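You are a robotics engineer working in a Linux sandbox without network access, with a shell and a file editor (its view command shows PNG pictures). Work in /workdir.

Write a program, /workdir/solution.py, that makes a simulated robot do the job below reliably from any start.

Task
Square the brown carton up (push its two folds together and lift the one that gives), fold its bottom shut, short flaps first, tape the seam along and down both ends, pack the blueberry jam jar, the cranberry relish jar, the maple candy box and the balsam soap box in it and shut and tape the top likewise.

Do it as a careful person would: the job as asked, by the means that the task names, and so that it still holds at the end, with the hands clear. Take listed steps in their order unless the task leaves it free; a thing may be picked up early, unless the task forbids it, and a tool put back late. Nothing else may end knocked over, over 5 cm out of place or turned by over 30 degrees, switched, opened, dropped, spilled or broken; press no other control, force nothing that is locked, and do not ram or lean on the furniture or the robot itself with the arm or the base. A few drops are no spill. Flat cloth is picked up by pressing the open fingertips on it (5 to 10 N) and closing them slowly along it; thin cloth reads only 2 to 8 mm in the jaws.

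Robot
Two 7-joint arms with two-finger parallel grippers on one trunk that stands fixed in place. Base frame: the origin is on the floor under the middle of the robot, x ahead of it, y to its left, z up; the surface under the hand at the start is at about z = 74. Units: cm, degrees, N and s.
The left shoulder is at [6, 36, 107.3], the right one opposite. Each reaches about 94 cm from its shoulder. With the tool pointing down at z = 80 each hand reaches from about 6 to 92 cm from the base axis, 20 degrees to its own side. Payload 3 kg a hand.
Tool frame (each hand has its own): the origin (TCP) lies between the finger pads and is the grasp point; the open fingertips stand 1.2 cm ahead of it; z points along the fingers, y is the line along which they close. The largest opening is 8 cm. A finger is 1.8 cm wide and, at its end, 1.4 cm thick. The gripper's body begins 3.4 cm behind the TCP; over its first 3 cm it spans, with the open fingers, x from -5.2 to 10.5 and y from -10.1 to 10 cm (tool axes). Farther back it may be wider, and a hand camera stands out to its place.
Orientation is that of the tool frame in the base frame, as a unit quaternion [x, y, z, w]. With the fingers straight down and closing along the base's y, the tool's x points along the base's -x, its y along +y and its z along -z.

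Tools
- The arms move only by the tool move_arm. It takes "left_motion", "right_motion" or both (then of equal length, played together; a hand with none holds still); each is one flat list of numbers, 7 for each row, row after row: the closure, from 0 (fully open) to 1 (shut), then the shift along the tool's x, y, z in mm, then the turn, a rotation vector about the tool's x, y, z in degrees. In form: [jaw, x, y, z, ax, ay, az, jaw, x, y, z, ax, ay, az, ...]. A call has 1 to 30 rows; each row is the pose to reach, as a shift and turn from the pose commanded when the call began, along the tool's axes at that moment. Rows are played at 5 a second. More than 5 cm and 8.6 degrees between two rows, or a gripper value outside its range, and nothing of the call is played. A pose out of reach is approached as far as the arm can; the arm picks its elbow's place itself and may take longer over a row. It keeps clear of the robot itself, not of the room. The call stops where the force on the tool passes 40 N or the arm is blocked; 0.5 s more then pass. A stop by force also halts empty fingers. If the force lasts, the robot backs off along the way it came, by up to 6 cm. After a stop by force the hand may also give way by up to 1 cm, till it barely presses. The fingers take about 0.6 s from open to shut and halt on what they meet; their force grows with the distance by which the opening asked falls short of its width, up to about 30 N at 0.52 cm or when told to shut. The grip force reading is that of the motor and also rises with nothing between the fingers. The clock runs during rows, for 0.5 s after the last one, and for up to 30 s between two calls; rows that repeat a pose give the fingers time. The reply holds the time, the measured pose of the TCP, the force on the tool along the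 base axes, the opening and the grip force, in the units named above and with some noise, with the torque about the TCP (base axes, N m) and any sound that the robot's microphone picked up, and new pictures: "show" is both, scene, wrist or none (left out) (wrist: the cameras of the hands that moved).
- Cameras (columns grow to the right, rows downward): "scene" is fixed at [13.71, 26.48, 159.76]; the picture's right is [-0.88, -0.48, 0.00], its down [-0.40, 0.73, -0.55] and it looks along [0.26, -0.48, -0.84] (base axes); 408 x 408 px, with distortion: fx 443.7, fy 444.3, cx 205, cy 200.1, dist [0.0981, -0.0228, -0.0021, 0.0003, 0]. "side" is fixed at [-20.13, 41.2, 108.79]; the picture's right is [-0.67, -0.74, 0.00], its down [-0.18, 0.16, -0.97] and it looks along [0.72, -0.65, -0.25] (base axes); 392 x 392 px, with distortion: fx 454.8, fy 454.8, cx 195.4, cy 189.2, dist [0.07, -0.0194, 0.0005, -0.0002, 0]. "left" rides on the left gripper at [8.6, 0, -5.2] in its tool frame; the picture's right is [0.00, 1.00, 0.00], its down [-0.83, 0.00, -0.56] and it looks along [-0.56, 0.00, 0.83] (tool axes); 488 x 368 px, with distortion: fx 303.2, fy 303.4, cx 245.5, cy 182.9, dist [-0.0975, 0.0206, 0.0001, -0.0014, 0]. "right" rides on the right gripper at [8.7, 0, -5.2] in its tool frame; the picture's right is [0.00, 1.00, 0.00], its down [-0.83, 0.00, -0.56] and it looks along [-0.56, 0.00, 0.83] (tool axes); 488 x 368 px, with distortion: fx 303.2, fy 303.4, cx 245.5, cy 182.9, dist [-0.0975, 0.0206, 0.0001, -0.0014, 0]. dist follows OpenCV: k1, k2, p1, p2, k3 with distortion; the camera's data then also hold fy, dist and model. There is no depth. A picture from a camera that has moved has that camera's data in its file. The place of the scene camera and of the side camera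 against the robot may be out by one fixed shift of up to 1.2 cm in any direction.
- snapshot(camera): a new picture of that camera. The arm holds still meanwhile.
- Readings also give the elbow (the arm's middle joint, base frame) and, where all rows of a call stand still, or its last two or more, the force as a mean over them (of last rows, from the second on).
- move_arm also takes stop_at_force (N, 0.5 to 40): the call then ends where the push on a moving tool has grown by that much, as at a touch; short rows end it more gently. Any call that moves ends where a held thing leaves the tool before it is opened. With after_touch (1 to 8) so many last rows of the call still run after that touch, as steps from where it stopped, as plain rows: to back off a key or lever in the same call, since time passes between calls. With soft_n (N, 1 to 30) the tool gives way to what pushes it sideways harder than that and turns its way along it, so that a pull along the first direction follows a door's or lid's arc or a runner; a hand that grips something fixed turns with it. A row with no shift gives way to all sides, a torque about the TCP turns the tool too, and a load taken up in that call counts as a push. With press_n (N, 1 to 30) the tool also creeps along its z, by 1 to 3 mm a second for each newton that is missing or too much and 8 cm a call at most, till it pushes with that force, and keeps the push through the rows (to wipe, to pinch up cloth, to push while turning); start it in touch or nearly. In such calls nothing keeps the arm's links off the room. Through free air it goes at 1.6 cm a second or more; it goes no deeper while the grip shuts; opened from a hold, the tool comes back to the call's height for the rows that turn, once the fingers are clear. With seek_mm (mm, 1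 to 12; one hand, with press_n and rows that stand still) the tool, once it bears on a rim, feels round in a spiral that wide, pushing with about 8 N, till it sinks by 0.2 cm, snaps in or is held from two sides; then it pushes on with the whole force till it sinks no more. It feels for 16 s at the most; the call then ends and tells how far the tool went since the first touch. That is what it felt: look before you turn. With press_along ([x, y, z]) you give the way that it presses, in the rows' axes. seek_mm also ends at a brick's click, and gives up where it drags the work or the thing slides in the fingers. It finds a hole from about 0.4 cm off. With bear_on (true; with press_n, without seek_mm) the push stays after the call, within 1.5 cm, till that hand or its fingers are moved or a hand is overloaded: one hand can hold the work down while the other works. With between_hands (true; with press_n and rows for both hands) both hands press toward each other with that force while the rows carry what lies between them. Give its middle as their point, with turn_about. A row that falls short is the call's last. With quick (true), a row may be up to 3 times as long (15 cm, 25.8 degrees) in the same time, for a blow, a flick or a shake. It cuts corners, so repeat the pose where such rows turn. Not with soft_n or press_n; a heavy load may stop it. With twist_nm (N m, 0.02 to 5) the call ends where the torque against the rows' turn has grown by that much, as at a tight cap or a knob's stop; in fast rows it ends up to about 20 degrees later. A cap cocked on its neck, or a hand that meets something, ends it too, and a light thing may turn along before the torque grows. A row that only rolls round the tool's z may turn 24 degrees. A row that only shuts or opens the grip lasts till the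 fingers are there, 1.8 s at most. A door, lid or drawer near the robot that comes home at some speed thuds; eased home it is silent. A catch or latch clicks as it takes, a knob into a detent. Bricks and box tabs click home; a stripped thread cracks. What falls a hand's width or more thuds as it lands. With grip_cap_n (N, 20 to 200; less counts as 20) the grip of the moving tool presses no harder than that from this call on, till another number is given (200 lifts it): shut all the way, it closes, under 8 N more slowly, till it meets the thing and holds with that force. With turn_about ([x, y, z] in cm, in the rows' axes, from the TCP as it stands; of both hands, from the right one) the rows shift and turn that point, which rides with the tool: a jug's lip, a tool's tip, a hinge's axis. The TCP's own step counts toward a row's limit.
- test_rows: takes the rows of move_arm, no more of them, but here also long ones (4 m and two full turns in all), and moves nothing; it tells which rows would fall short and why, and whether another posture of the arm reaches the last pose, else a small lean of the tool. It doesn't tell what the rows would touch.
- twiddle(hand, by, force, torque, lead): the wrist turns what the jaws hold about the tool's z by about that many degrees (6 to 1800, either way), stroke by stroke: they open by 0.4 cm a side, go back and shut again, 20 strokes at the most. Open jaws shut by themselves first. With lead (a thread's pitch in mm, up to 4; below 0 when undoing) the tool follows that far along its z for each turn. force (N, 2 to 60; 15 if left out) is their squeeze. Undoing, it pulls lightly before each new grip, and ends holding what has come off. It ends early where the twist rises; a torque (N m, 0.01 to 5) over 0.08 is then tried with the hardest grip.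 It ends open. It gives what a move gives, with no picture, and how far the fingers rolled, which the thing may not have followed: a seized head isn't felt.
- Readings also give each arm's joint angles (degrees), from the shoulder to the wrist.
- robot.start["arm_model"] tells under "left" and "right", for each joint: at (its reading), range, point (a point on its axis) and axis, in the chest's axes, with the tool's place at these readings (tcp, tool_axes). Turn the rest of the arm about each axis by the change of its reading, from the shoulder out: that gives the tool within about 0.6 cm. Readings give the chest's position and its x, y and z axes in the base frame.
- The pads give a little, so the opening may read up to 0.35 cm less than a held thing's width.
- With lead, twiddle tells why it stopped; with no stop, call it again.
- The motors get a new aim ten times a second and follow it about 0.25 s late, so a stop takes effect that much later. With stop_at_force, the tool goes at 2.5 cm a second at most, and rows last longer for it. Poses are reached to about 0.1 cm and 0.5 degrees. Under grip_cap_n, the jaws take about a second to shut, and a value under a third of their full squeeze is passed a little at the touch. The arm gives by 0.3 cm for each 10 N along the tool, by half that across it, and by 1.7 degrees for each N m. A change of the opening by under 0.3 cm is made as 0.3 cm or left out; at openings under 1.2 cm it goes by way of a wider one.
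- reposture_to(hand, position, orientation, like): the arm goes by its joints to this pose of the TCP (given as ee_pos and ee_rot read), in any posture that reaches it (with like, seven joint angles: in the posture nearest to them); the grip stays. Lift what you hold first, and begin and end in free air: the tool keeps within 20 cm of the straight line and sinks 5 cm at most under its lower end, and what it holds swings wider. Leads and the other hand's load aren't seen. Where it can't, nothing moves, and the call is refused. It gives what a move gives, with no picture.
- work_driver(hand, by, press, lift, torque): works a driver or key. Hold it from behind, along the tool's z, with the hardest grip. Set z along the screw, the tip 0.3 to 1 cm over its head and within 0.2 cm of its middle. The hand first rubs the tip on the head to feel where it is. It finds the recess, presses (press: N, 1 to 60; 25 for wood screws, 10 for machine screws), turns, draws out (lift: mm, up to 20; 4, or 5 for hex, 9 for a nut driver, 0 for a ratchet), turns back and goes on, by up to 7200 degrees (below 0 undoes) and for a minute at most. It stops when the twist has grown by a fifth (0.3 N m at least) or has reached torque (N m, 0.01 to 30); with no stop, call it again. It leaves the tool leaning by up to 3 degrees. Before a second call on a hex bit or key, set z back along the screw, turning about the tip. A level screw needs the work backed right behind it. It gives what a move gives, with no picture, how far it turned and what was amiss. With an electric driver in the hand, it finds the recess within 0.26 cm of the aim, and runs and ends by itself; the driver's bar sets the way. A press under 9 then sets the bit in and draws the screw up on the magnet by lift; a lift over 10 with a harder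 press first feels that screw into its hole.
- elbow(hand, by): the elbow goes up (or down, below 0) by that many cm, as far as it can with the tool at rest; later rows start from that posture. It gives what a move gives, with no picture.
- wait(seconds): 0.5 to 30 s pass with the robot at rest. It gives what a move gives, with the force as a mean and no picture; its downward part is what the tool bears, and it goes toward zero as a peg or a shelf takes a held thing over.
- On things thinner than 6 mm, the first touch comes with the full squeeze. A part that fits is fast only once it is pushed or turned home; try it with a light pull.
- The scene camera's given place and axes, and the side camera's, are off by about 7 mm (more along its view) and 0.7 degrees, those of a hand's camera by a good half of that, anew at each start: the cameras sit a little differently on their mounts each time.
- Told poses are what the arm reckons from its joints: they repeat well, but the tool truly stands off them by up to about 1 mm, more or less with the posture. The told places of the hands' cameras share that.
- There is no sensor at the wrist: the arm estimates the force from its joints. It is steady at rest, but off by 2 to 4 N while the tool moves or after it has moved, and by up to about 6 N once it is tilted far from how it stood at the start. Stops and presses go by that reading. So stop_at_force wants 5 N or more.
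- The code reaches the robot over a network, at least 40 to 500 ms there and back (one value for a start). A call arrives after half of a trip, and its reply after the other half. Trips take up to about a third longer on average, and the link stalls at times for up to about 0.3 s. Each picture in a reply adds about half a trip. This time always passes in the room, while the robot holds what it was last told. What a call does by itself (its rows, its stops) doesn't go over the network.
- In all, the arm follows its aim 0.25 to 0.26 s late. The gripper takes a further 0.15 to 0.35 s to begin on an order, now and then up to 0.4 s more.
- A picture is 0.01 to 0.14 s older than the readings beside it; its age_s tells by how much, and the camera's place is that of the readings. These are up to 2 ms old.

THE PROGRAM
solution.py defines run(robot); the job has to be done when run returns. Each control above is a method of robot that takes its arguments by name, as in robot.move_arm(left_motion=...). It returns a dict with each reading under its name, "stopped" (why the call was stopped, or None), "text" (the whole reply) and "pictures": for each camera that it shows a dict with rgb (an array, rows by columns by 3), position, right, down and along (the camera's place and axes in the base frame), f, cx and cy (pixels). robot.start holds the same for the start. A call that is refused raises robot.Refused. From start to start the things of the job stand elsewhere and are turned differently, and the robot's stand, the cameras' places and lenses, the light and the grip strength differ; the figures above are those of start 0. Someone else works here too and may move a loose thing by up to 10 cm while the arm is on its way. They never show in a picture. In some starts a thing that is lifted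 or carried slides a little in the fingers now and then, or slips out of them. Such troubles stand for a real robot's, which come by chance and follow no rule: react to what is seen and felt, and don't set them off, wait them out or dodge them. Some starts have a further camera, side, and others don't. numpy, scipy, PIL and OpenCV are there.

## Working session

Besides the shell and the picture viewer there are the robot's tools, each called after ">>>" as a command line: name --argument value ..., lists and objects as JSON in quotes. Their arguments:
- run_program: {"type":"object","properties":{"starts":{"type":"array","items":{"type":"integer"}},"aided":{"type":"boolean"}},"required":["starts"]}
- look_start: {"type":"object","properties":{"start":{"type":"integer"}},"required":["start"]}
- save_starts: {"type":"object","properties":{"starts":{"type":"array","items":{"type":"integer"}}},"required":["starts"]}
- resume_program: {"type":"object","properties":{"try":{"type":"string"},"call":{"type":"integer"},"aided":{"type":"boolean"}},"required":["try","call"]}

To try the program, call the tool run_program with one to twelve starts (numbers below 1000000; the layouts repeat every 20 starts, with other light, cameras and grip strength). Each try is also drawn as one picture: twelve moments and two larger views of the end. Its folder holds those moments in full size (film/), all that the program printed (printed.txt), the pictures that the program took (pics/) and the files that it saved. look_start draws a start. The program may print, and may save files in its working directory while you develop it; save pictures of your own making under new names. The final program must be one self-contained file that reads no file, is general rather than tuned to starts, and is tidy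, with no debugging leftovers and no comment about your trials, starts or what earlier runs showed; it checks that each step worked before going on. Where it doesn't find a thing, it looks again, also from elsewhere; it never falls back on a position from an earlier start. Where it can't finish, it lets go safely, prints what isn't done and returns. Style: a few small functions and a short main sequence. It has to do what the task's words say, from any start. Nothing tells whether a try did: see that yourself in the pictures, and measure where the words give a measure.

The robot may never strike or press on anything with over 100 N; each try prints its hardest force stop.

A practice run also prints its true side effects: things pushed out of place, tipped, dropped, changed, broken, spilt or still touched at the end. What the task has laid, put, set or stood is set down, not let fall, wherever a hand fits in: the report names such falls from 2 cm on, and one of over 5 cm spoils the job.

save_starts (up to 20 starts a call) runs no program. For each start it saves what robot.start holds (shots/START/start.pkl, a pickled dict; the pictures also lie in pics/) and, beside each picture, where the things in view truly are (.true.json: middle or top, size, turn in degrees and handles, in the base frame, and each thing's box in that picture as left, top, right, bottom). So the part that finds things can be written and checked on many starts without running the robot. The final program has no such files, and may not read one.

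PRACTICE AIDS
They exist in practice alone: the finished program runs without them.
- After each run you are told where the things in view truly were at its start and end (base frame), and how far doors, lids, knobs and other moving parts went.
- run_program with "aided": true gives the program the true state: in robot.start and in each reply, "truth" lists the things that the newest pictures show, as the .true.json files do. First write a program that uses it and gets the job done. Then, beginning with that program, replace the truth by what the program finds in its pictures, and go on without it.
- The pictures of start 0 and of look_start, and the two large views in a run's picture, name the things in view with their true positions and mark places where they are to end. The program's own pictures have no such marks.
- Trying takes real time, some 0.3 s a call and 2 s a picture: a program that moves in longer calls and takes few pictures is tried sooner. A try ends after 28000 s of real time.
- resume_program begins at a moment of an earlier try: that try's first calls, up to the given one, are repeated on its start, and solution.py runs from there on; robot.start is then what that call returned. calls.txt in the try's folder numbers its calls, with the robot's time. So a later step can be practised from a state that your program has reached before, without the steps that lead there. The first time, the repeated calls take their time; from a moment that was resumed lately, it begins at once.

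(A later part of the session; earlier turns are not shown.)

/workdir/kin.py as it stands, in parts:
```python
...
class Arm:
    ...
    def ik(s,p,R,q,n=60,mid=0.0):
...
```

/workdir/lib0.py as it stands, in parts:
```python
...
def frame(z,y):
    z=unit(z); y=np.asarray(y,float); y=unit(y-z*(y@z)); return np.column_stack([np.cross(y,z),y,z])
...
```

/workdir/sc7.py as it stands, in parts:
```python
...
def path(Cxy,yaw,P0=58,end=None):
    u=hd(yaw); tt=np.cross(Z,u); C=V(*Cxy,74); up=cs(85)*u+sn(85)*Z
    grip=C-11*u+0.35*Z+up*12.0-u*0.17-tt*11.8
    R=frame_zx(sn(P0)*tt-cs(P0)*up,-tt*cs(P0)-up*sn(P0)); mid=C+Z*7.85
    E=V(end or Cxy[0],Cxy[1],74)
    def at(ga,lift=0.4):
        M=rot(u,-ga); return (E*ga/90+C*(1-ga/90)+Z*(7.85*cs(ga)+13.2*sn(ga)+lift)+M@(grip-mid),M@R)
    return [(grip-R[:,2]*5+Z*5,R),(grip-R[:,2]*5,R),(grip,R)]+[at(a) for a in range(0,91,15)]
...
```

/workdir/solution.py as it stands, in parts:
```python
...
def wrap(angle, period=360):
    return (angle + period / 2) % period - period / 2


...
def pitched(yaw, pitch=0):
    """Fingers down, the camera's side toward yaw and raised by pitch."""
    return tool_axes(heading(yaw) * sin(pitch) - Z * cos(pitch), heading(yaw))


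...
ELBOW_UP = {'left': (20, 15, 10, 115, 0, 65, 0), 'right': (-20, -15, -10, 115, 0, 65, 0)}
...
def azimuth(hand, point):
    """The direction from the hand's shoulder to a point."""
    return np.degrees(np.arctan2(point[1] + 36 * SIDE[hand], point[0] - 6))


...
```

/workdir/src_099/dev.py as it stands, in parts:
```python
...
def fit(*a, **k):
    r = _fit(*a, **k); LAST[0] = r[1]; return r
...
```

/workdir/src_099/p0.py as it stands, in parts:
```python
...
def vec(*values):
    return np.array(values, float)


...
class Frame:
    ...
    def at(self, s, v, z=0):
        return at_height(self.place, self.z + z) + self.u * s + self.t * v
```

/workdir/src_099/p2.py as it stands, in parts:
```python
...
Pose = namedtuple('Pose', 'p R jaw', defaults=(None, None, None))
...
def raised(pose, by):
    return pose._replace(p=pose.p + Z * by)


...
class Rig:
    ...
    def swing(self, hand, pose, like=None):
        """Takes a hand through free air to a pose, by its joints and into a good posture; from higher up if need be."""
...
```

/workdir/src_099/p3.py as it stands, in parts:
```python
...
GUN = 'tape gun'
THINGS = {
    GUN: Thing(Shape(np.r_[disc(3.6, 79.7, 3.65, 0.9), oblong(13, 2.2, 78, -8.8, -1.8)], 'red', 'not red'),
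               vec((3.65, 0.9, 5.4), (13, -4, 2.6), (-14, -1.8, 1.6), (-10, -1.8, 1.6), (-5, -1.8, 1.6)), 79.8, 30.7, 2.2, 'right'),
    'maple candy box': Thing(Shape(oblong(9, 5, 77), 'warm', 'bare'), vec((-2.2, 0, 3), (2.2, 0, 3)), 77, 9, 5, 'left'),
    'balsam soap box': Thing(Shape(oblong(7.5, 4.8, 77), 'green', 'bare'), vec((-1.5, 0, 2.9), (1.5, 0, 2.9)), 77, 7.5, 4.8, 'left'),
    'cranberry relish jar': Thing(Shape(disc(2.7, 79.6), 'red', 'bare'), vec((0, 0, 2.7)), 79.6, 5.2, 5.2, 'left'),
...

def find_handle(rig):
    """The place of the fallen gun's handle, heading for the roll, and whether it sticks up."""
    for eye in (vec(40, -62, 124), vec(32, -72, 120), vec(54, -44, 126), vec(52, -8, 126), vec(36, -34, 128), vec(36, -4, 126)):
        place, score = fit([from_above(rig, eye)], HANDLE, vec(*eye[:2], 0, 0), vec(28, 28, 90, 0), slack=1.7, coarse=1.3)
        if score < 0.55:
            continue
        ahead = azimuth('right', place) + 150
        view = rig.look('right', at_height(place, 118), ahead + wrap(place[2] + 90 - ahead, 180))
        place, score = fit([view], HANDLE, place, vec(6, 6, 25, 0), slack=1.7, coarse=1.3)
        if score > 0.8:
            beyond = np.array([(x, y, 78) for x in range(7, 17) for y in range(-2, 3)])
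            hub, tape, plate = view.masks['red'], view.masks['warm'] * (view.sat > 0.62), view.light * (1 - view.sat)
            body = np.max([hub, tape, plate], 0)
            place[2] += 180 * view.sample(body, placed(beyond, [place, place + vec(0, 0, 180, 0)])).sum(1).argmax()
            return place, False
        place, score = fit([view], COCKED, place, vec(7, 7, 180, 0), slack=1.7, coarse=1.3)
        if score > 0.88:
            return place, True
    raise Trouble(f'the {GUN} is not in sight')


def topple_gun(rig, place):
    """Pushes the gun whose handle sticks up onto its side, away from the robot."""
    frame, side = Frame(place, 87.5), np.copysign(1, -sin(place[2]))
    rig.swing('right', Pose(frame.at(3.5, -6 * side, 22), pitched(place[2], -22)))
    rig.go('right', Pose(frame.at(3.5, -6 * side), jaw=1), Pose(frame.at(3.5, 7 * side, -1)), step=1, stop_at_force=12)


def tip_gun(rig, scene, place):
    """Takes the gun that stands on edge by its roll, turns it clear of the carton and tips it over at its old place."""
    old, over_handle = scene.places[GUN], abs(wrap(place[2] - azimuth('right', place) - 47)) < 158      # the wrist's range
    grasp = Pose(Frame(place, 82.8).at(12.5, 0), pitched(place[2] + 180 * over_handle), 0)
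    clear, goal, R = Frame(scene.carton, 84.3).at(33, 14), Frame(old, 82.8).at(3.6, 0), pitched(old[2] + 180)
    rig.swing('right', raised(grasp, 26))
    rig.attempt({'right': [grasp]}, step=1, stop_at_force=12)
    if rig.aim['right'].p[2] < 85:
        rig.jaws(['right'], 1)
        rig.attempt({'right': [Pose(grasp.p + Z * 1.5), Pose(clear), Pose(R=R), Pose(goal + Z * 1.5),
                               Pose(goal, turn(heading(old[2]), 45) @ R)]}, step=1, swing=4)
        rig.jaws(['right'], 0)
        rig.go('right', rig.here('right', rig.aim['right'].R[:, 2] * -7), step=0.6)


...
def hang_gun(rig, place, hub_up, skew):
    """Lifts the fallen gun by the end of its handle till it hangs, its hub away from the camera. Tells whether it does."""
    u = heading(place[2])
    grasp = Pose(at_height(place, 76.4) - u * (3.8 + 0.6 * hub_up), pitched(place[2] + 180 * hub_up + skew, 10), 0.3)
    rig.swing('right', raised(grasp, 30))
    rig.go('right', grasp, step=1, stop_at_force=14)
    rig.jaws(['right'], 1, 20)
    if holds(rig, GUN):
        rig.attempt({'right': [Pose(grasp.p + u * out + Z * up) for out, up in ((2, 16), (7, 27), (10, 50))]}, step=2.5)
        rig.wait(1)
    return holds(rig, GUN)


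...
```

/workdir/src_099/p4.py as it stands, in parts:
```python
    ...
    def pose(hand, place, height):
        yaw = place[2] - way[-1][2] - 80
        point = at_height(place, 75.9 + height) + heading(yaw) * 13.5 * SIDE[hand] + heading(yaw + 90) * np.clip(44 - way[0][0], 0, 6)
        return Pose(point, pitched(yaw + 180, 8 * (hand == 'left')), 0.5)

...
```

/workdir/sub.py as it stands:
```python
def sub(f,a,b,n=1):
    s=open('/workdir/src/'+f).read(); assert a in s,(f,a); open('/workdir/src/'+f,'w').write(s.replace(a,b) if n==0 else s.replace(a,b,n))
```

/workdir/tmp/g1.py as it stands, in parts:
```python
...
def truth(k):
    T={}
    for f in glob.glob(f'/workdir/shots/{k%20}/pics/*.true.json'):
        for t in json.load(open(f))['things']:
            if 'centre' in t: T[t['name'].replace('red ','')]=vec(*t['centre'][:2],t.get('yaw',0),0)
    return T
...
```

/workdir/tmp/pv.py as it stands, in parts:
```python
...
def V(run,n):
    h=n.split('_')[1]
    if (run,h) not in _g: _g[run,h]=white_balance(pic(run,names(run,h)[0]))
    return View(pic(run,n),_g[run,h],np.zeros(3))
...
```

View /workdir/tmp/a.png

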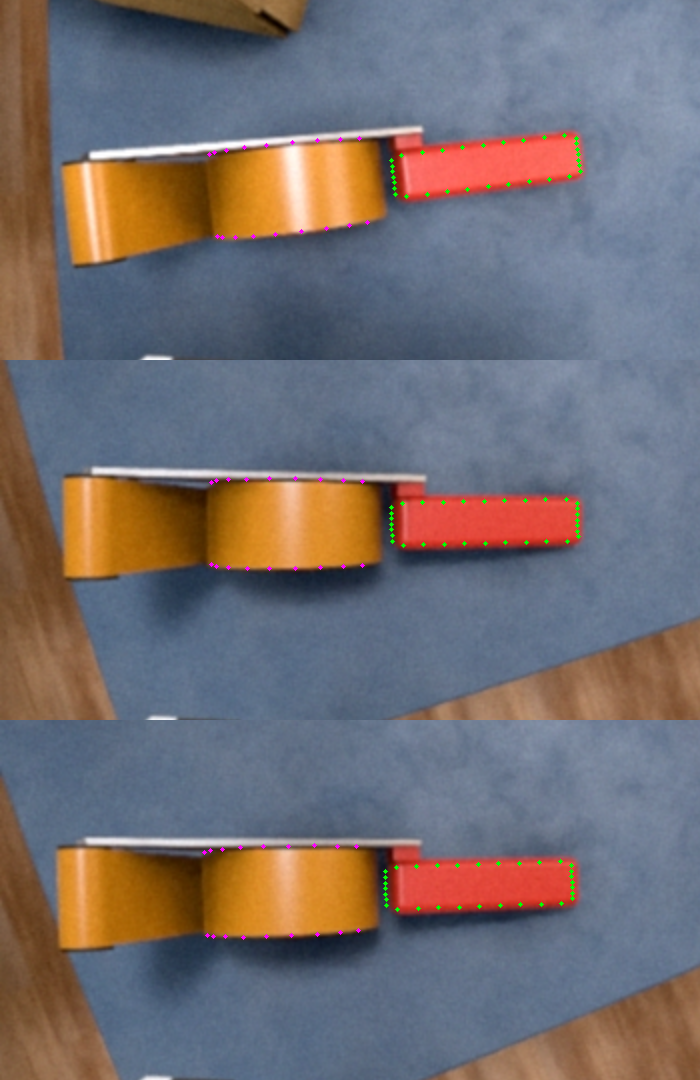

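```bash
cd /workdir; cat src/t21.py src/dev.py mkt.sh; python3 - <<'E'
import sys; sys.path.insert(0,'/workdir/tmp')
from g1 import *
print(truth(15)); print(fit([V('099_start415','172_right')],THINGS[GUN].shape,vec(48,-52,10,0),vec(15,15,40,0)))
E
```

```text
def restore(robot):
    rig, scene = Rig(Spy(robot)), Scene(); RIG.append(rig); SC.append(scene)
    d = pickle.loads(zlib.decompress(base64.b64decode(BLOB))); CALLS[0] = d['calls']
    rig.aim = {h: Pose(*a) for h, a in d['aim'].items()}; rig.gains = d['gains']; rig.offset = d['offset']; scene.__dict__.update(d['scene'])
    return rig, scene
BLOBS = ['eJztm1toHFUYxyfZ3WxcW5qSKBVBJsTWqM32ol2a0DKHpHVjJi4YUUgLZmdnz+5sMjsznQtmQystsk0jgyA5tRelUFIoVAnFh3oBnXmrtRK1rVSlPhQJRYJJJGIKEuvsrd0te0u2wWLP/2F2zp7z/b/f953d83b22w+v9BBJ7UPNuoNleF5B9A+6jYlEUeIrOw9DKtIfFbSoFHP3saIM3VGNVyOMLDMxpK/okyErCooqa6yKRpHuSK5EulMIppaMIpqIo46qABpGPaiZrqJtccTV6o6gGpNgIqQ6tBWNHErN2vSqbcjn83XdspR80ISKAiMda66OSdtd8y+AzutDDeNODxj3Wi9v7gbImuacnCuRhVtxOwdtO4i4hpGOzo2vt0/8fWvG2LdQZ3YH/AaRVmacnqeIXO3PHc4aiTzezHDYKlSOhDkV5UkdTyZeE596+dMnHF6w3WWhL9Bmgtt7oDRw/d7hD+Yt4Okzz/18pt9P3bz47G+/9t75bDnX45yygHs++Y7yB6XMOgMZ77zl9ktGej4FTP10LKHjw0jTHWEmIiiJbeXshbGP3ohden4g049ZarL5m9dWVc9SSWyycJz7xZPEkUN34pxXN5CnnKk4Ta8RQyEFqqWSu76UpsaMS9T17o/862+YtzelVPJXjgz6To1/TJ31ubf65j83suOswhUWCjD5e66ReIaFySbotSojQTKsCXk20Z4yJuf+CHvfa+sCu44dNk/cpM2LM+TbdY1PgewE+qooI/GQZBkhGCMD4mARv+Dvn4kb4p1gdn3d5MSfFLgwePlp2xd77vILMLzCRElFZKQSfq1NEvUIswPMrARfPdS4BfziOXu8hQ/l+jWwMiMEoCzHSBnyEYUj+xm5iOnAwlhkZq4btOy4UD+0xQM2tf74bdPR/lzT1QFegynTfou1uOPk9PSVA6dfAq6J+nP++JNg9K/NXxtz0MzdpxqWkVWx2Ha0X2n78HLTTjB0relEb2Or+c+ezd+/f7I3x0e3vyHKA0VMQgmt25kupzUVbO6+ywQGwxBxDr1GsU5Fq7hRK7ijNnU2tAF00DLV7SEZwjyZXqXftf7Mq/XqwKbsk21vvpOtfe1GAgsLCwsLCwsL6/+hKkvJR1pE9qCQlproPxAGwkAYCANhIAyEgTAQBsJAGAgDYSAMhIEwEAZ6sIEKE2Gg+xWoIBEGKsGDO1SSCANhoAcbqIBH2mWRlvcAqCDPkjwrByqXp0xTDISBKgSqqJhlAKqomOUAut86RJTptoxA5UeXTVSRyxJ5ihJVYrJkHgyEgZYTqHzXiqpZBFC5rpW1dxE85freSyAsInMvgYN8EPl0R1hmFMl6qQ1rQh8nRvPdQ8jcePB0Tj/GnvYCdH7XeebxLlO9tnbbumeaQbazptsVFUqIflhz/wtJJUWe',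 'eJzt229oG2UcB/CkubRprZvDqnXICJaVjLLilGonzntc3PrntrC11iKray6XJ7m0l8t5f+hSI05mWgs3i/QZY7WiMOaLQgXZ3PpCTJhUGBs4hOHsNkXKBK2YTpTVIauXSzLamSaZTbu1Pr8X/ffc7/v7PM+l9+72E4dWPW3Q6w1kU80MzXES2nnQqJponx/F/0Zw0CMj9WFe8QvB6nYmIMJqv8LJPloU6SBSS9tFyAR4SRYVRkYDSDXrVyK1iHcnLhlAlCGM7EYX6kVNyEYZKVMYsRbV7JaDAoy3FHhqUd87iVWTanwOORyOxhmt9C+UQUauPnv54BGt/toOXi/7pO7HGzWgaXRdePKtPQBpy2wRWxKfwpbemkGZehBb1mev33iyqWhyJhaZPlv188QrTrLp1HnS6RbI34afGh/ucJIPhnqHrs/EyNQ6irx7oNopRFLrqf74nDpDsnq1jYo+LyujNKPD+uDyDW39p/+01IHw5O7RdeYdUe03W9ub2cFXLoTjoEjFzWevlO91ksUVsDXkcUaS38nkOplc/9d1qX4dTH4XP7Yjg71IUc1e2sdL8dvKEvOzu/upLyxnY2Rio1Pkx2OjI6axGKmzrfP3TdWXTE/UTt3qe+zL+x75qSvRp6iFAY9HgnK24b98GHL8UPE+OWTrPBclzpCp8842nACxT79uvUh+/0fztR3eC5HZfdrGJQbyUP88FwoczUD9EFSLTAvQ6lX4NDeRSARbp6suOY5uqQcHf61x3GzZGW3+e3yku/VJMHuAutpPCxy0MjTvDlpdgX0Z8l79rGJ1AQMAebgSnirfANZ+c+KhkUr3bXkumpNov1UK0EKWPMvxrpKxE3ZwvLvjzOdMLXibWF/XSO2em1fGiDTvgqIYtIqQ80mstYMWM4QeO3fSW3q5EYjXJw3jjz8Pijuv9fMtYnRO6BoXp8BEaIdmzZwYKrL/fvHFBlA8MbDv2y1V4IG+tmO2l7g5idqHhKFFOZDpdqy9+lWVJ7wN3DB+1NO+aXP0sOWDR3edfnmujOgKiJ0ZQjzxqtyWPKPNiebonttCoNsLEWtWCyXtsahtbkBrtlv0C/bXANSjhaqER4QwzaQW6j3tn3mNWuDaNPvJFkr3ZNu6/gkDLly4cOHC9b8tY/5rKWdhEAZhEAZhEAZhEAZhEAZhEAZhEAZhEAZh0D0HmteDQRi0YBEGYdBKA90tz/I5oeUMyu8OFg7K89kuGDRvgEFfvJdAeTrwRQLlHLh0oBwTlxCUWyQGLTboDjwYlBcPBq04UNacpQPlGLQg0B00L4Yob5583bS8ebLffAxadqDcslcuKLvnv4EW5zF0N0C4DKn3EljIuZFDNXtFWhK0HyxehW9nA/507yGk3nhoeO3AM+TgdtCj3s+/MLg12twwdHWY2AhmJysqIclQQNQqpfofTLdV7w==', 'eJzt229sE2UcB/B2/bMyiQbtyF6ZRkAmsGULSbOh5C40Hd1uLHMEUEnWXtunvY7r3Xl/1OJYSEzZllyWKI9Ric4XkOAGWYwahJDYBuZCJAEkitHYGFyiQYgbvFDExHm968ZKurbj1jHI83uxW/bc830+v+f+7NXtN7/7jNOg1j5YLVsCJE0LcNv7RtlERqIw/TczDUIilFcyUpSL1XoDLA9qoxItRkieJ2NQXu7lQYBlBJGXAiI8CGWLeiaUy5mgdspBSBji0GX0w17YAasJI2GKQ8omW4JijAPpKWWhBtjfp42aZOMLsK2trWVKKfUHYRChv99V9aZ9ZOvVO0245+pe+0i5E1fZ+3fjUBmmyqmK9CrU8pk1CNMBSNn7XZ7U9/EP/56aSCxbBXZ1h3yJVf9tSlV13j1mxrHp8cwRu2c8oa5jka2Cskskr7gpu8tmyBQ8oKzbq3TPR8KUCHN44qqm6gi3ueIH01b85NPx6y/eJpJKT3vtPYW7eKq7V1X8Obzxp+EuX+L2+fXXxl/2YZljouZER/l1pYuOLy9hviCHTZ8HEwNv1fo4LDOudeFI0w99kK4fsQxdki1hMsII6atOmedu4OMWS3j47ASm9T2J/brv65eClycwNXjN3PNWDo59Sjx3d55hoKZ9oH1SnSfJVjYUEoBYaPEbj/18c1vlGPbVObdj6LOLiZntL7D4gOHMjdTJEazvj6MfHRoaz5qnNC4EAAPU293K0WQAqJsg20SSA46wxOS4nGYt2PHtVIN9xytu/PeKPnH0ZmtyLdvZuXn1Onz2AvITUZKjgSNAMsGYw8++kSfvE3MnfdnUjh/+5+iFc6Pr8cZmr7PaRSez8/wkLZBRh8CSXIG8z83eVwe3b8FP3GryvzO0EW91P3nKO/Zadp49wJOMH/B8zMEDOiJQji7lBs8TmvIwv11pxmualo3fea8RP1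3W0lM5WZfd9Ao/LQEttEux5k98fjt/bORSM378dOu1+l0bcNsel9W6qTIrUblJAiQvsvkuxxGs5xfighuvG3V954k2JM8fGwyn5J3Z7ZpfZ/k9eUJC6XrWnVm8UZuc3H1PCAiGAdSeJO1N5MTVJ0k2h3gAcsTvIN5WnuUVcpm/fvbbrjvX227LmjoDKlSoUKFChaq0ZXwwteRAc4sQCIEQCIEQCIEQCIEQCIEQCIEQCIEQCIEQCIEQCIH0iB5ekHbywjWgF7TwO6sPVIJ7sESgmZh500oLmv+G6UwoFqRftNAg3aKFBhXvebRARXsQCIEWEaQroAQgfQFLDVQCz2JdssUCLb3/9sWaHkFQ8Xk6A4oDzEf0QDw6I0vg0ZWpc3sfelDhUAS6/6lLD3TfIj2ZJQGhMkx/jEABOgjbZEuYJwVO+cUWlhgvxUZzfYcw/ZlD6ovmi9/Uu/ENp/4avTLoSR6/9W9ktXMtPjtZks2CCDhIPC7V/g9EdGB9', 'eJztm21MW1UYxwttoakzZkqUZEG7D1NwQjTKHNFxz2g2GDepDsOWjSnc2572lt3e3twXsaRL2Ahv5iibO5DM+Ja4OMcYH1wm02Rro25G5wvZZhA/EHWJkRhlWWLUEIP3pSAsLe1CIUzP/0NP7z3n+T+/57zcb6fN1rd2g8XQPlyM7F6G52VMn0ZWJhjC+isbD/0KRncLakiMlDV6wxIsC6m8EmQkiYlgtKpRgt6wICuS6lXwYYzsxkiM8gWfOeQwpi0d2J3D4i5ch4vpHNragTkHsvuUiAj1kFz/RtzTbfZaUc6T2OPx1E5rMn5oi4LZHnehc/RtcZOzGpi4G8APrQVD1fsbANa6uXzOqWfhVs3moK2dmCvocdfs2LE9/5fpydiXp3qVGlZMtE3UzPPg+O0Vk9OTVMNHO9devzBSmeiPJZ7PDbW4v5rS4o08dpQna5PESBo3V+B2WBLCnVreLq16KRjgFJyEp8OgKfz49+I9vbnVYJNezt903Gj3pa/irmjXa39oFH9eXD9xdVcT9dvAo98NNP/blr5fp1dJ4djL7WVNIpUYF6sbHqGafOJMv1mFS0d/9YiuMSqBriJ7gAkKsr7qnC11Aa299DnHxUnKrPsa9c75Myet57XEuvG61HGbxzpaa6hrs3Fv7Lb2f0+bcSrKC/v9MlTSJW9/Ah1kX+yjLuGjtftbPqVmpz9N8me+fmVN9OAo5RssGp1+60psbpxWuOyFAjS2e57IM15oTAJyKIwIXQFVSLKcNtPYNT5x9lT31DbwwcC7az55iY6fbBh7qqTzITA3AbojxIg8dHkZwRdxseEXFvAbOi7t8rAAVF494JwqKQHRkc8+ry/13eDHMrzMhFxymBHT+LUNbI3d9p4btJfbGy/5NoKJ01cO7dm8fb5fgVdiBBZKUsQlQT4oc65mbYOnNh1sq2nNG68FttLHjt1TVAm+CVsf/Ons0/NNV7O8Ck3TZo11YUd0+YGxE1XbQOeF1w98W7ceFJZzzzN9zDxHbZN4GUkJL7QcP+99vPzH+i1geLT76In7KuI7/4r+ev347vg8MltLWNq7gIlf1/1bEskrzOB4ww0m0BeA2DxJxtu2cmCcJGTzSxAmsa+nD2lneTXKZR+Z+7WLJvvaVa172EJERERERPS/VU72tZy5CBABIkAEiAARIAJEgAgQASJABIgAESACRIAI0IoDSslDgAjQrQq04k4ZASJABOhWAMpuBYsHyvLcLhoopYHF6FxJQFma8CUCythw+YAydFxGoMwsCdBSA90EDwHKCg8BIkBLB5Shz6KAbiJ4KYiyxZM1oqzxpF98AkSAFsmz8oAy8/7vAhFZZi4jcJD3YQ+yByRGFrU/joAqNHLhULJ7CDPXHPpdE5c/7N8K7ny2ffjYm1Xxoi+k587cWwrmOqvIJitQxLRTLfsH43BiCA==',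 'eJzt221sE3UcB/CWPjoWDLEskEwpUcwisFRAMozuzs2x2cM6DL4wI9mu1397xeuD9xDowsPQFJheJGR/jZC9QJ0vlRf4QomhhQV5QXyID3FCYkQBYzDZEkOGYQSvdz1st+6u247rvfj/XqzdXf/f3+f/v6dXN+B8d9Umm1x7YZPookiG4SDxtegg4wlY2ORkQJSHYkNSSKQzzb1UigXNCYHh4yTLkhko1veygEolOZ4VKB4OQdEl/xKKnmRE+ckQJGxZ2G4Pw0PwZdhE2AlHFtJe0RXhM2lQGLIo2gIHDyt7HaL9GRgKhYJ3pZL/EDYehgfblx8/JtW/W/C6nz9KP1u3Cb/S7/u080APDqXdtIeuK3Sh6+/1IBwHIe0bbO86OtL2ze2747kNntHEza/yrR4h8AkR7sOK/58p7seK23PTP1e9kB2elMbLfVyim5MWiWQlN+1r99qKBQ9KfQ9Js2fjMZqHFTxZWbM8Wih3J77jyLmbTVNEfmX2xrbP9+nPQlWo+umf6izUWal6ddbqKsh9/AW6vJ7HfsGKdEF0xch4kiscddo5+wS+PffjrsHL45gy7wks8tua0djEOCYHr559XLC1G1zs/X/cqfWh4LKVE/I4QXSnolEO8HrN71zrmGzrOYu9vmSF47ntX+TuLb9O8/7u/qstjVdyU8OnFuc2niwbJ02co0ASyKe7O82QFJAXQfTyZBr4Y0KywuF0KsH+96NjjbCzC1/76Lrh6xtfyl+6NbLng1ZPvrSB+GCCTDPAT5HJSMYfTu3WyLv28NUjmx/Yir948Y2xw0sC+Pede/+0BwFenhcmGY5M+LkUmdbJ6/tj/dNr3nwe7ws8smW7+wk80WX/LPLQQLnPR7FkMgxYNuNnARPnaP9O6QSfPfTE5cn6G7e24j/8/vaA90Mffv6v6w1v7QiXhy4NMwJQQndKVu3EX28f6B6Z6sYfOz3604qhGHbCdaFx/+5tZdOWThKKZPmU1uE4TfQ0jFEdeNvY+XfOfteS3/9l153IvlfLZc5dKfY1jRD5En28o9h8szI43zMtBERiACpXkrx1AMPlK0l0RlkAKsS/QhyVruWl4qLwk6V3uz2V7nZtqwM2VKhQoUKFChUqVKhQobJg2RdcZvQwWIRACIRACIRACIRABotMB+mJzAfpkGrA0RaZ77Fpi2rg0RaZDVJWyEogu011WQWk7anFMdP21OKsthRI6Wk1kJbIZI8qsc5VZlXQ7CKzQXpLZLpHT1QDkPaFVguQpZ4bJaCKrppwtG7XtfAYeJ82wq9x/szdY8SqlnZfIMiY41xCMQy0IJQmaB5RC1YZB5rpmZfq/oPmmGQSqPo4LdCcPFWAqgo1HaSXahioWo9erOVAJc8yy4HmOvL+gKrP0ck0CDQ/T4XQGntmxiKQbqzlQMY8OhCoukeZIR4EQjWjlJcRaMBEYEh0xViSS0tfvDEh2UunEpXeQ1BfcwhcOrn2vUAQf+rjDcuiWCj/z4Uz66b+duKlyYLo5HiQhsRiofk/biBYaQ==', 'eJzt231oG2UcB/BkTdoyWzVQt+HqzFbsOgth9SVYVnePxr5scZ0btUMidHeXJ7nM5HK7F7aMrRahq4WzQ/oM9qJYFS2CzD8Gc/jHkm04qDpfZmQIOuoLgy3OFsUhFJmXSzKbkbf1LuYGz++PXC53z/f3ubvnjvxzQ5aDdztNau1DLbKVJoNBAW1izXIVGQih5G+WIPSJSF7CSiEu4higwzx0hKSgGCB5nowguW6Ah3SYFUReokU0jmSruieSa1hvapdx5DYNI5eZQiNoK2pxm91Vw4ipla1eMcLB5JBFvifQ6KuprVWyuQP19vZuvKGU+uE2iYgadS07uWI4seXvLqB8nlxhdYIDZ/5qefFlD0DKZqaGWZzswtTd7OGu2o+YhlFXz32ttvaZGzPRsalr8d/PTa+PO2fXdVIckV4/ld5OpH+P3rpc3b+Kv6SMT/bpNqVrRDlQPuBnRJSj9bDaeNmTiy++y/3TBVJLd+xY9097GgaLg/v7t9QklIbnjx8QexRoarn95vqHl+pVsOfMtpV/nPt6fXp7Zv3UsV2uL+cyYOL7w8k6MoIk2eonA6yQvKyMJT+7yUOe7To6Q6QOdJaYPh29mkjMECrbnn/c4IOtNXeN/TeuKXIh8jkxq46T5OqwzydAsVjzzUfbmujoj0Tfn5MTV76ZjmbOd7Hmjg7b2MFvT0cfPtT41Effncgapxy4QEMWqvO5mguSNFRPglwrkhy0+yU2x0W0pILty/sunlj9RTewXtn9lTX6bGxN/69govUBML+BfE+I5ILQTpOsN2KnwrsL5H3wmvfQex8T4M3G8xv76JXg6p69c/cuBbHsPIoMCmTILoRJrkge/O1xd3zrM8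C/tOORx8KPgsQGsP2al8/2NdA8yVKQ5yN2HgYDAmPfQfIFQp+LE47m6AZw2fO+fd8ra8HPthdGjgwFskNtVFCCqdAdirVw4icTP0yukzaB+4fapi7XNQDLTmmVN7EzK1GZJDTJi+FCl+OXzXNxztMJoPg2SV1oj9V/+lbT2blt2afPsivMv1QgxJes5s508/bU4JjnlhDo9UPEWOVqQXksKgc3rgx21ao7DDkB2q+EyhYfD2GOTs+7X1duZpu8iGqb/2Tbm+vJ9vRDa024cOHChQsXrvKVuRJlNE8hEQYVA1VIZDQPBmkA4TmEQRiEQRiEQRiEQRhkMBEGFRNhUDERBhlXZLRJZDSP8UCGm0L5RBhkWJApj6hiHqW1kUB5brE7G6SrPtVbE0jfk6odpPOF1hukmVUekAaW9rj8CQtSlR10uyzNGSV5dDk+nUHa8/QGlRhoTJCW295ooNI9hgOVlmdQkIYA3UFa/zFWEJQ7U3dQ6YF5QnUC3Z5DD1F5POUCLdiDQXccaOFhBT0VABX2/O+gIhwNIsOBcJky7yUwMOhFvbLVz5MCp3yp9UvsABMO5XoPIfPGw9R1/rpEdYE3egbXOD/riTUuWf7O8clmMD9Zki2CCDnkrpcc/wK8dVrd', 'eJzt231sE2UcB/B2bbc5pnOwDMIf0myDTSfNkGyibt7J2EBPStgGvqCs1/Zpr/V6vdxLsMkWl2AZk1MgPL7GyJv/sCiJiSD/aKuGoFGTRbIY1CC+xDkwMiMRDNnwetfiin3ZSuGO8fz+aLvd83yfz3PPPZf75/rML1c1GZTqhXWSxUXSNA9XC0bJRPoCMPY/Mw08ApQqGTHAhmzdriAHbAGRFnwkx5EhKJV2c8AVZHiBE10C3AUli9ISSkWMW22yCxKGMGw1OmE/7IB1hJEwhSFVLFncQogFsS4FnmVwYKt61CQZm6Hdbn/kklzKB2EQoHOgdd6C8Jm1Ryba8ZaSb/az443433VPbf8kvAGH8mGqiCqJjUKVXh6DMG2BVMVA66qDw+uLzlw6G6luXPdA71pHZLT/uV9ED4v9s+DLylm8IxI/ji39am9g9kY2kviOt4tUDtRwJ+X+yjgWqZCXzxLJyW6qorXYEC+4RR63X5495/NSAkzhCSuaeWrzlfiRO+TpXCCiyp992Wex+HCHMgsYeWmzzcFifwwu/XbQ78A6PhjCHG4Wix/HLnxRP/rzE47EdyTRbk5P/5vnE7OwxuhvvB6rE1icLkoWL+lj+NiqU+b0Ezjp7zxhKRnD1ImMYYXHJs7v9IxhSvDC9P32du6789Ts//qdfv/omgOlaj9RKgx6PDwQsg1eW3B/cwv4OlIz8vnY4ubPIpdPf5bBN/fOP370u1PYoOnVPfUfHcIm95MnzrsAA5TLvZClSRdQToJULJAssHpFJsVymtVg6znH913Nr6zAPYNNj7VXE9HHRw7O7Vv/V9IAUlmAZGlgdZGMO2R1Bp/NkPf7xd2L9r24Ej9U5R7ePnovXv7TQ5VDH6+JJuc5SZonA1Y+SLJZ8m759bayOQ+34seI31Y8faAef3f5xtNlNX48Ka/CxZGME3BcyMoB2sdTVr98gacPbRupPf6kicDpng93V5nvwufOOlx77i0xGVnupEWghvpla+bExvKht+++uBp/h9mxxG67HT87vGn8x5HOJKZ8kbhITghmWg5Txzgm7WjDt20NvbCnpSn6aOfzE9X7u5Jl5k1B7pkMIZ5YLWqLD36f2jm64YoQ4PYCqO4kdQ834spOksweDoAU8euInfJeLpcKnEsm3+16Ut3tli9sMKBChQoVKlQzpIzXvhKjKN+JDy1BqY0IhEA3DUgbEQIhEAIhEAIhEAIh0M0O0t8jYwaRRqD0Iq1AaUWagdKJECibCIGyifTm0exWrbN9HxtXTyB14BsEpIVHf48fhgynSEOQjs6Q/h6H0q+ZRqD0+yyHmLxMJz8rlulanGZYXkBZPNMLvZ6gKaVeV9BUYtV2V+XRHWjqnpkDmpZnhoMMOgPlPJHcQDmHIdAVWTq6L+oNlPtMrino/4m6A00zMS+gqSPyKMq/J02mhp6rAWXwaAHKxMn3it2QoMweBMp+T5wxIFSGxMsIFKDd0C5ZvBzJs/KPYq/IdFPBQKr3EBKvOdiq7+na9kMbXrbs09f+fJCINjS0M/Pfa8InJ4uSmRcAC4lbRdu/0w9ZTw==']
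def run(robot):
    global BLOB
    BLOB = BLOBS[int(np.argmin(abs(vec(466.1, 841.6, 848.2, 380, 444.4, 830.5, 895.9) - robot.start["time"])))]
    rig, scene = restore(robot)
    try:
        right_gun(rig, scene); scene.inspect(rig, GUN); print('righted', CALLS[0], scene.places[GUN], scene.gun_home)
    except Trouble:
        print(traceback.format_exc()[-100:]); say('END')


# ---- dev hooks
import pickle, base64, zlib, traceback
np.set_printoptions(precision=2, suppress=True, linewidth=200)
VERBOSE = False; SC = []; REL = [None, None]; TRUTH = {}; CALLS = [0]; RIG = []; LOG = open('log.txt', 'w')
def log(*a): print(*a, file=LOG, flush=True)
class Spy:
    def __init__(s, r): s.r = r; s.start = r.start; s.Refused = r.Refused; s.note(r.start)
    def note(s, x):
        for t in x.get('truth') or []: TRUTH[t['name']] = t
    def __getattr__(s, n):
        def f(**kw):
            x = getattr(s.r, n)(**kw); CALLS[0] += 1; s.note(x)
            ex = [l for l in x['text'].split('\n') if not l.startswith(('time','left_','right_','chest','left joints','right joints','pictures','stops so far','stopped in'))] if n != 'snapshot' else []
            if x.get('stopped'): ex.append(x['stopped'].split(';')[0])
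            if ex: log(f'  !{CALLS[0]} {n} in', [q.name for q in traceback.extract_stack()[:-1] if q.name not in ('g', 'f', 'play', 'attempt', 'move', 'go', 'both', 'again')][-2:], ' / '.join(ex).replace('approached as far as the arm can', '')[:230])
            for h in HANDS if n == 'move_arm' else ():
                if h + '_motion' in kw:
                    q = np.array(x[h + '_joint angles']); lo, hi = np.array(s.start['arm_model'][h]['range']).T; m = np.minimum(q - lo, hi - q)
                    if m.min() < 4: log(f'      lim {CALLS[0]}', h, f'j{m.argmin() + 1}={q[m.argmin()]:.0f}', [f.name for f in traceback.extract_stack()[:-1] if f.name not in ('g', 'f', 'play', 'attempt', 'move', 'go', 'both', 'again', 'carry', 'follow')][-1])
            if SC and SC[0].held and n != 'snapshot':
                name = SC[0].held; h = THINGS[name].hand; t = truth_of(name)
                if t:
                    R = Rotation.from_quat(x[h + '_ee_rot']).as_matrix(); rel = R.T @ (vec(*t[0]) - x[h + '_ee_pos'])
                    if VERBOSE or REL[0] != name or norm(rel - REL[1]) > 0.3:
                        log(f"    ~{CALLS[0]} t={x['time']:.1f} {name[:9]} rel {rel} z {x[h + '_ee_pos'][2]:.0f} tilt {t[2]} o {x[h + '_opening']} g {x[h + '_gripper_force']} F {vec(*x[h + '_contact_force'])} T {R.T @ x[h + '_wrist_torque']}"); REL[:] = name, rel
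            return x
        return f
def say(tag=''):
    g = RIG[0]; l = g.state
    log(f"#{CALLS[0]} {tag} t={l['time']:.0f}", *[f"| {h[0]} {g.measured(h,0).p.round(1)} F{g.force(h).round(0)} o{l[h+'_opening']:.1f} {[round(v) for v in l[h+'_joint angles']]}" for h in HANDS])
def carton():
    o = [''.join(w[:2] for w in n.replace('brown carton ', '').replace(' flap', '').split()) + f"={t['now']:.0f}" for n, t in TRUTH.items() if 'now' in t and abs(t['now']) > 2.5 and n not in ('brown carton left wall', 'brown carton right wall')]
    t = TRUTH.get('brown carton'); i = TRUTH.get('brown carton inside')
    return ' '.join(sorted(o)) + f" tilt {t and t['tilt']} {i and (i['top'], i['yaw'])}"
def spy(name, after):
    f = globals()[name]
    def g(*a, **k):
        r = f(*a, **k); after(r, *a); return r
    globals()[name] = g
def truth_of(name):
    t = TRUTH.get('red tape gun' if name == GUN else name); return t and (t['centre'], t['yaw'], t.get('tilt'))
_fit = fit; LAST = [0]
def fit(*a, **k):
    r = _fit(*a, **k); LAST[0] = r[1]; return r
def peek(rig):
    if TRUTH: rig.robot.snapshot(camera='scene')
    return carton()
def DEV(tag, *a): log('   ', tag, *a)
spy('take', lambda r, rig, sc, n, *a: log(f'#{CALLS[0]} took', n, sc.places[n][:3], truth_of(n), 'o', rig.opening(THINGS[n].hand)))
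spy('locate', lambda r, *a: log(f'#{CALLS[0]} locate', r, round(float(LAST[0]), 2), carton()))
spy('view_sheet', lambda r, rig, sc: log(f'#{CALLS[0]} sheet', Frame(sc.carton, 0).at(-7.5, 0)[:2], sc.carton[2].round(1), round(float(LAST[0]), 2), truth_of('brown carton')))
spy('fold_short', lambda r, rig, *a: log(f'#{CALLS[0]} short', r, peek(rig)))
spy('raise_short', lambda r, rig, *a: log(f'#{CALLS[0]} raised', peek(rig)))
spy('hold_down', lambda r, rig, *a: log(f'#{CALLS[0]} hold', rig.force('left')))
spy('fold_long', lambda r, rig, *a: log(f'#{CALLS[0]} long', r, rig.force('left')))
spy('put_in', lambda r, rig, sc, n: (peek(rig), log(f'#{CALLS[0]} packed', n, truth_of(n))))
_wait = Rig.wait
def wait(rig, seconds):
    _wait(rig, seconds)
    if seconds > 15: log(f'#{CALLS[0]} dwell', ' '.join(w for w in peek(rig).split() if w[:2] in ('le', 'ri')), rig.force('left'), rig.force('right'))
Rig.wait = wait
def keep(tag, scene):
    rig = RIG[0]; log(f"#{CALLS[0]} KEEP {tag} t={rig.state['time']:.0f}")
    d = dict(calls=CALLS[0], aim={h: tuple(a) for h, a in rig.aim.items()}, gains=rig.gains, offset=rig.offset, scene=dict(vars(scene), grasp=None), step=tag)
    open(f'keep_{tag}.txt', 'w').write(base64.b64encode(zlib.compress(pickle.dumps(d))).decode())
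BLOB = None
def run(robot):
    rig, scene, first = Rig(Spy(robot)), Scene(), 0; RIG.append(rig); SC.append(scene)
    if BLOB:
        d = pickle.loads(zlib.decompress(base64.b64decode(BLOB))); CALLS[0] = d['calls']; first = d['step'] + 1
        rig.aim = {h: Pose(*a) for h, a in d['aim'].items()}; rig.gains = d['gains']; rig.offset = d['offset']; scene.__dict__.update(d['scene'])
    if first == 7: find_box(rig, scene, UPRIGHT, SPREAD, good=0.3)
    for number, step in list(enumerate(STEPS.values()))[first:]:
        try:
            step(rig, scene); keep(number, scene)
            if number == 0: log('edge', scene.edge, 'work', scene.work, rig.offset)
        except Trouble as why:
            log('STOP', why, [f'{q.name}:{q.lineno}' for q in traceback.extract_tb(why.__traceback__)]); say('END'); print('STOP', number, str(why)[:150])
            let_go(rig, scene); return
    print('DONE')
spy('find_handle', lambda r, rig: log(f'#{CALLS[0]} handle', r, round(float(LAST[0]), 2), truth_of(GUN)))
spy('lay_from_hanging', lambda r, rig, *a: log(f'#{CALLS[0]} laid', rig.opening('right'), rig.force('right')))
spy('draw_clear', lambda r, rig, *a: log(f'#{CALLS[0]} drawn', r))
#!/bin/bash
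# mkt.sh test.py keepfile
cd /workdir; cat src/p[0-7].py src/dev.py src/$1 > solution.py
[ -n "$2" ] && echo "BLOB = '$(cat $2)'" >> solution.py
cd tmp && python3 -c "import sys; sys.path.insert(0,'..'); import solution" && python3 -m pyflakes ../solution.py 2>/dev/null | grep -v redefin
{'brown carton': array([ 48.3, -14.9, -69. ,   0. ]), 'blueberry jam jar': array([  56.4,   11.4, -106. ,    0. ]), 'cranberry relish jar': array([52.5, 21.4, 79. ,  0. ]), 'maple candy box': array([  42.3,    9.9, -136. ,    0. ]), 'balsam soap box': array([40.4, 23.8,  1. ,  0. ]), 'brown carton back wall': array([ 53.6, -28.9,   0. ,   0. ]), 'brown carton back bottom flap': array([ 44.9, -32.3,   0. ,   0. ]), 'brown carton right wall': array([ 54.9, -32.2,   0. ,   0. ]), 'brown carton back top flap': array([ 62.4, -25.5,   0. ,   0. ]), 'brown carton right bottom flap': array([ 46.5, -35.4,   0. ,   0. ]), 'brown carton left wall': array([ 47. , -11.6,   0. ,   0. ]), 'brown carton right top flap': array([ 63.3, -29. ,   0. ,   0. ]), 'brown carton front bottom flap': array([ 39.5, -18.3,   0. ,   0. ]), 'brown carton left bottom flap': array([ 38.6, -14.8,   0. ,   0. ]), 'brown carton front top flap': array([ 57. , -11.5,   0. ,   0. ])}
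(array([ 51.52337688, -55.36507739,  12.76669881,   0.        ]), np.float32(0.98714477))
```

```bash
cd /workdir; cat > tmp/k5.py <<'E'
import sys; sys.path.insert(0,'/workdir')
from kin import AR
from solution import *
A=AR['right']; print(A.rng.tolist())
for P in (vec(47.5,-48,82.8),vec(46,-61,82.8),vec(35,-55,82.8)):
    az=azimuth('right',P); print(P,round(az))
    q,e=A.ik(P,pitched(az+227),ELBOW_UP['right'],100)
    for sg in (1,-1):
        qq=q.copy()
        for d in range(0,200,10):
            qq,e=A.ik(P,pitched(az+227+sg*d),qq,30)
            if d in (0,130,150,170,190): print('  yaw',round(wrap(az+227+sg*d)),'d',sg*d,qq.round(),round(e,1))
E
python3 tmp/k5.py
```

```text
[[-164.0, 164.0], [-99.0, 99.0], [-164.0, 164.0], [6.0, 174.0], [-164.0, 164.0], [-33.0, 179.0], [-209.0, 119.0]]
[ 47.5 -48.   82.8] -16
  yaw -149 d 0 [ -5.  10. -10. 150.   5.  20. -51.] 0.0
  yaw -19 d 130 [ -26.   10.    9.  150.   -5.   20. -173.] 0.0
  yaw 1 d 150 [ -29.   11.   12.  150.   -7.   20. -192.] 0.0
  yaw 21 d 170 [ -37.   11.   19.  150.  -11.   20. -209.] 0.1
  yaw 41 d 190 [ -76.   20.   54.  148.  -39.   25. -209.] 0.1
  yaw -149 d 0 [ -5.  10. -10. 150.   5.  20. -51.] 0.0
  yaw 81 d -130 [ 17.  12. -30. 150.  17.  21.  70.] 0.0
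  yaw 61 d -150 [ 21.  13. -33. 150.  20.  21.  89.] 0.0
  yaw 41 d -170 [ 24.  13. -36. 149.  22.  21. 107.] 0.0
  yaw 21 d -190 [ 38.  17. -49. 148.  33.  24. 119.] 0.1
[ 46.  -61.   82.8] -32
  yaw -165 d 0 [-15.  15. -15. 143.  10.  23. -54.] 0.0
  yaw -35 d 130 [ -39.   15.    6.  143.   -4.   23. -174.] 0.0
  yaw -15 d 150 [ -43.   15.   10.  143.   -6.   23. -192.] 0.0
  yaw 5 d 170 [ -50.   15.   16.  143.  -11.   23. -209.] 0.1
  yaw 25 d 190 [ -86.   24.   49.  140.  -39.   29. -209.] 0.1
  yaw -165 d 0 [-15.  15. -15. 143.  10.  23. -54.] 0.0
  yaw 65 d -130 [ 10.  19. -38. 141.  28.  26.  63.] 0.0
  yaw 45 d -150 [ 14.  21. -41. 141.  31.  27.  81.] 0.0
  yaw 25 d -170 [ 18.  22. -45. 141.  35.  28.  98.] 0.0
  yaw 5 d -190 [ 21.  24. -48. 140.  39.  29. 116.] 0.0
[ 35.  -55.   82.8] -33
  yaw -166 d 0 [-13.   1. -20. 165.   1.  14. -48.] 0.0
  yaw -36 d 130 [ -16.    1.  -17.  165.    1.   14. -177.] 0.0
  yaw -16 d 150 [ -16.    1.  -17.  165.    1.   14. -197.] 0.0
  yaw 4 d 170 [ -21.    1.  -12.  165.    0.   14. -209.] 2.9
  yaw 24 d 190 [ -41.    1.    7.  165.   -1.   14. -209.] 9.5
  yaw -166 d 0 [-13.   1. -20. 165.   1.  14. -48.] 0.0
  yaw 64 d -130 [-10.   1. -23. 165.   2.  14.  82.] 0.0
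  yaw 44 d -150 [-10.   1. -23. 165.   2.  14. 102.] 0.0
  yaw 24 d -170 [ -7.   1. -26. 165.   2.  14. 119.] 1.0
  yaw 4 d -190 [ 26.   2. -58. 165.   6.  14. 119.] 6.9
```

```bash
cd /workdir; python3 - <<'E'
from sub import sub
sub('p3.py','''def find_handle(rig):''','''def swing_over(rig, pose):
    """Takes the right hand to a pose, fingers down, with the wrist as near to the middle of its range as can be."""
    yaw = np.degrees(np.arctan2(pose.R[1, 0], pose.R[0, 0]))
    rig.swing('right', pose, (*ELBOW_UP['right'][:6], -50 - wrap(yaw - azimuth('right', pose.p) - 227)))


def find_handle(rig):''')
sub('p3.py',"rig.swing('right', Pose(frame.at(3.5, -6 * side, 22), pitched(place[2], -22)))","swing_over(rig, Pose(frame.at(3.5, -6 * side, 22), pitched(place[2], -22)))")
sub('p3.py',"rig.swing('right', raised(grasp, 26))","swing_over(rig, raised(grasp, 26))")
sub('p3.py',"rig.swing('right', raised(grasp, 30))","swing_over(rig, raised(grasp, 30))")
E
ls runs/099_start426/pics | grep png | tail -22 | tr '\n' ' '; sed -n '130,214p' runs/099_start426/calls.txt | awk '{printf "%s:%s:%s ", $1,$2,substr($4,1,4)}'; python3 tools_m.py tmp/a.png 5 0.6 $(ls runs/099_start426/pics/*right.png | tail -15)
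```

```text
072_left.png 078_right.png 097_right.png 114_right.png 125_right.png 137_right.png 150_right.png 163_right.png 166_right.png 168_right.png 174_right.png 177_right.png 206_right.png 208_right.png 210_right.png 212_right.png 214_right.png 226_right.png 229_right.png 231_right.png 237_right.png 240_right.png 130:278.6:move 131:280.8:move 132:280.8:snap 133:284.3:repo 134:285.3:move 135:285.4:snap 136:289.9:move 137:289.9:snap 138:293.4:move 139:295.8:move 140:296.9:move 141:297.7:move 142:297.8:snap 143:304.6:move 144:308.5:move 145:308.6:snap 146:310.8:move 147:312.6:move 148:313.8:move 149:317.9:move 150:324.1:move 151:326.4:move 152:328.0:move 153:328.8:move 154:334.7:move 155:339.9:move 156:342.1:move 157:343.9:move 158:347.0:move 159:353.7:move 160:354.5:move 161:357.3:move 162:358.6:move 163:360.8:move 164:363.0:move 165:365.4:move 166:366.5:move 167:369.1:repo 168:371.4:repo 169:373.2:move 170:373.2:snap 171:374.6:move 172:374.7:snap 173:377.3:move 174:377.4:snap 175:380.8:move 176:380.8:snap 177:383.4:move 178:383.5:snap 179:384.5:move 180:386.5:repo 181:390.4:move 182:393.3:move 183:395.5:move 184:398.6:move 185:401.4:move 186:402.2:move 187:403.0:move 188:404.4:move 189:404.4:snap 190:407.5:repo 191:408.6:move 192:408.7:snap 193:413.2:move 194:413.3:snap 195:416.7:move 196:419.1:move 197:420.3:move 198:421.1:move 199:421.2:snap 200:428.0:move 201:432.5:move 202:432.5:snap 203:436.1:move 204:437.7:wait 205:439.2:move 206:445.8:move 207:447.0:move 208:449.0:move 209:451.1:move 210:453.3:move 211:456.0:move 212:456.8:move 213:459.4:repo 214:462.0:repo 
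```

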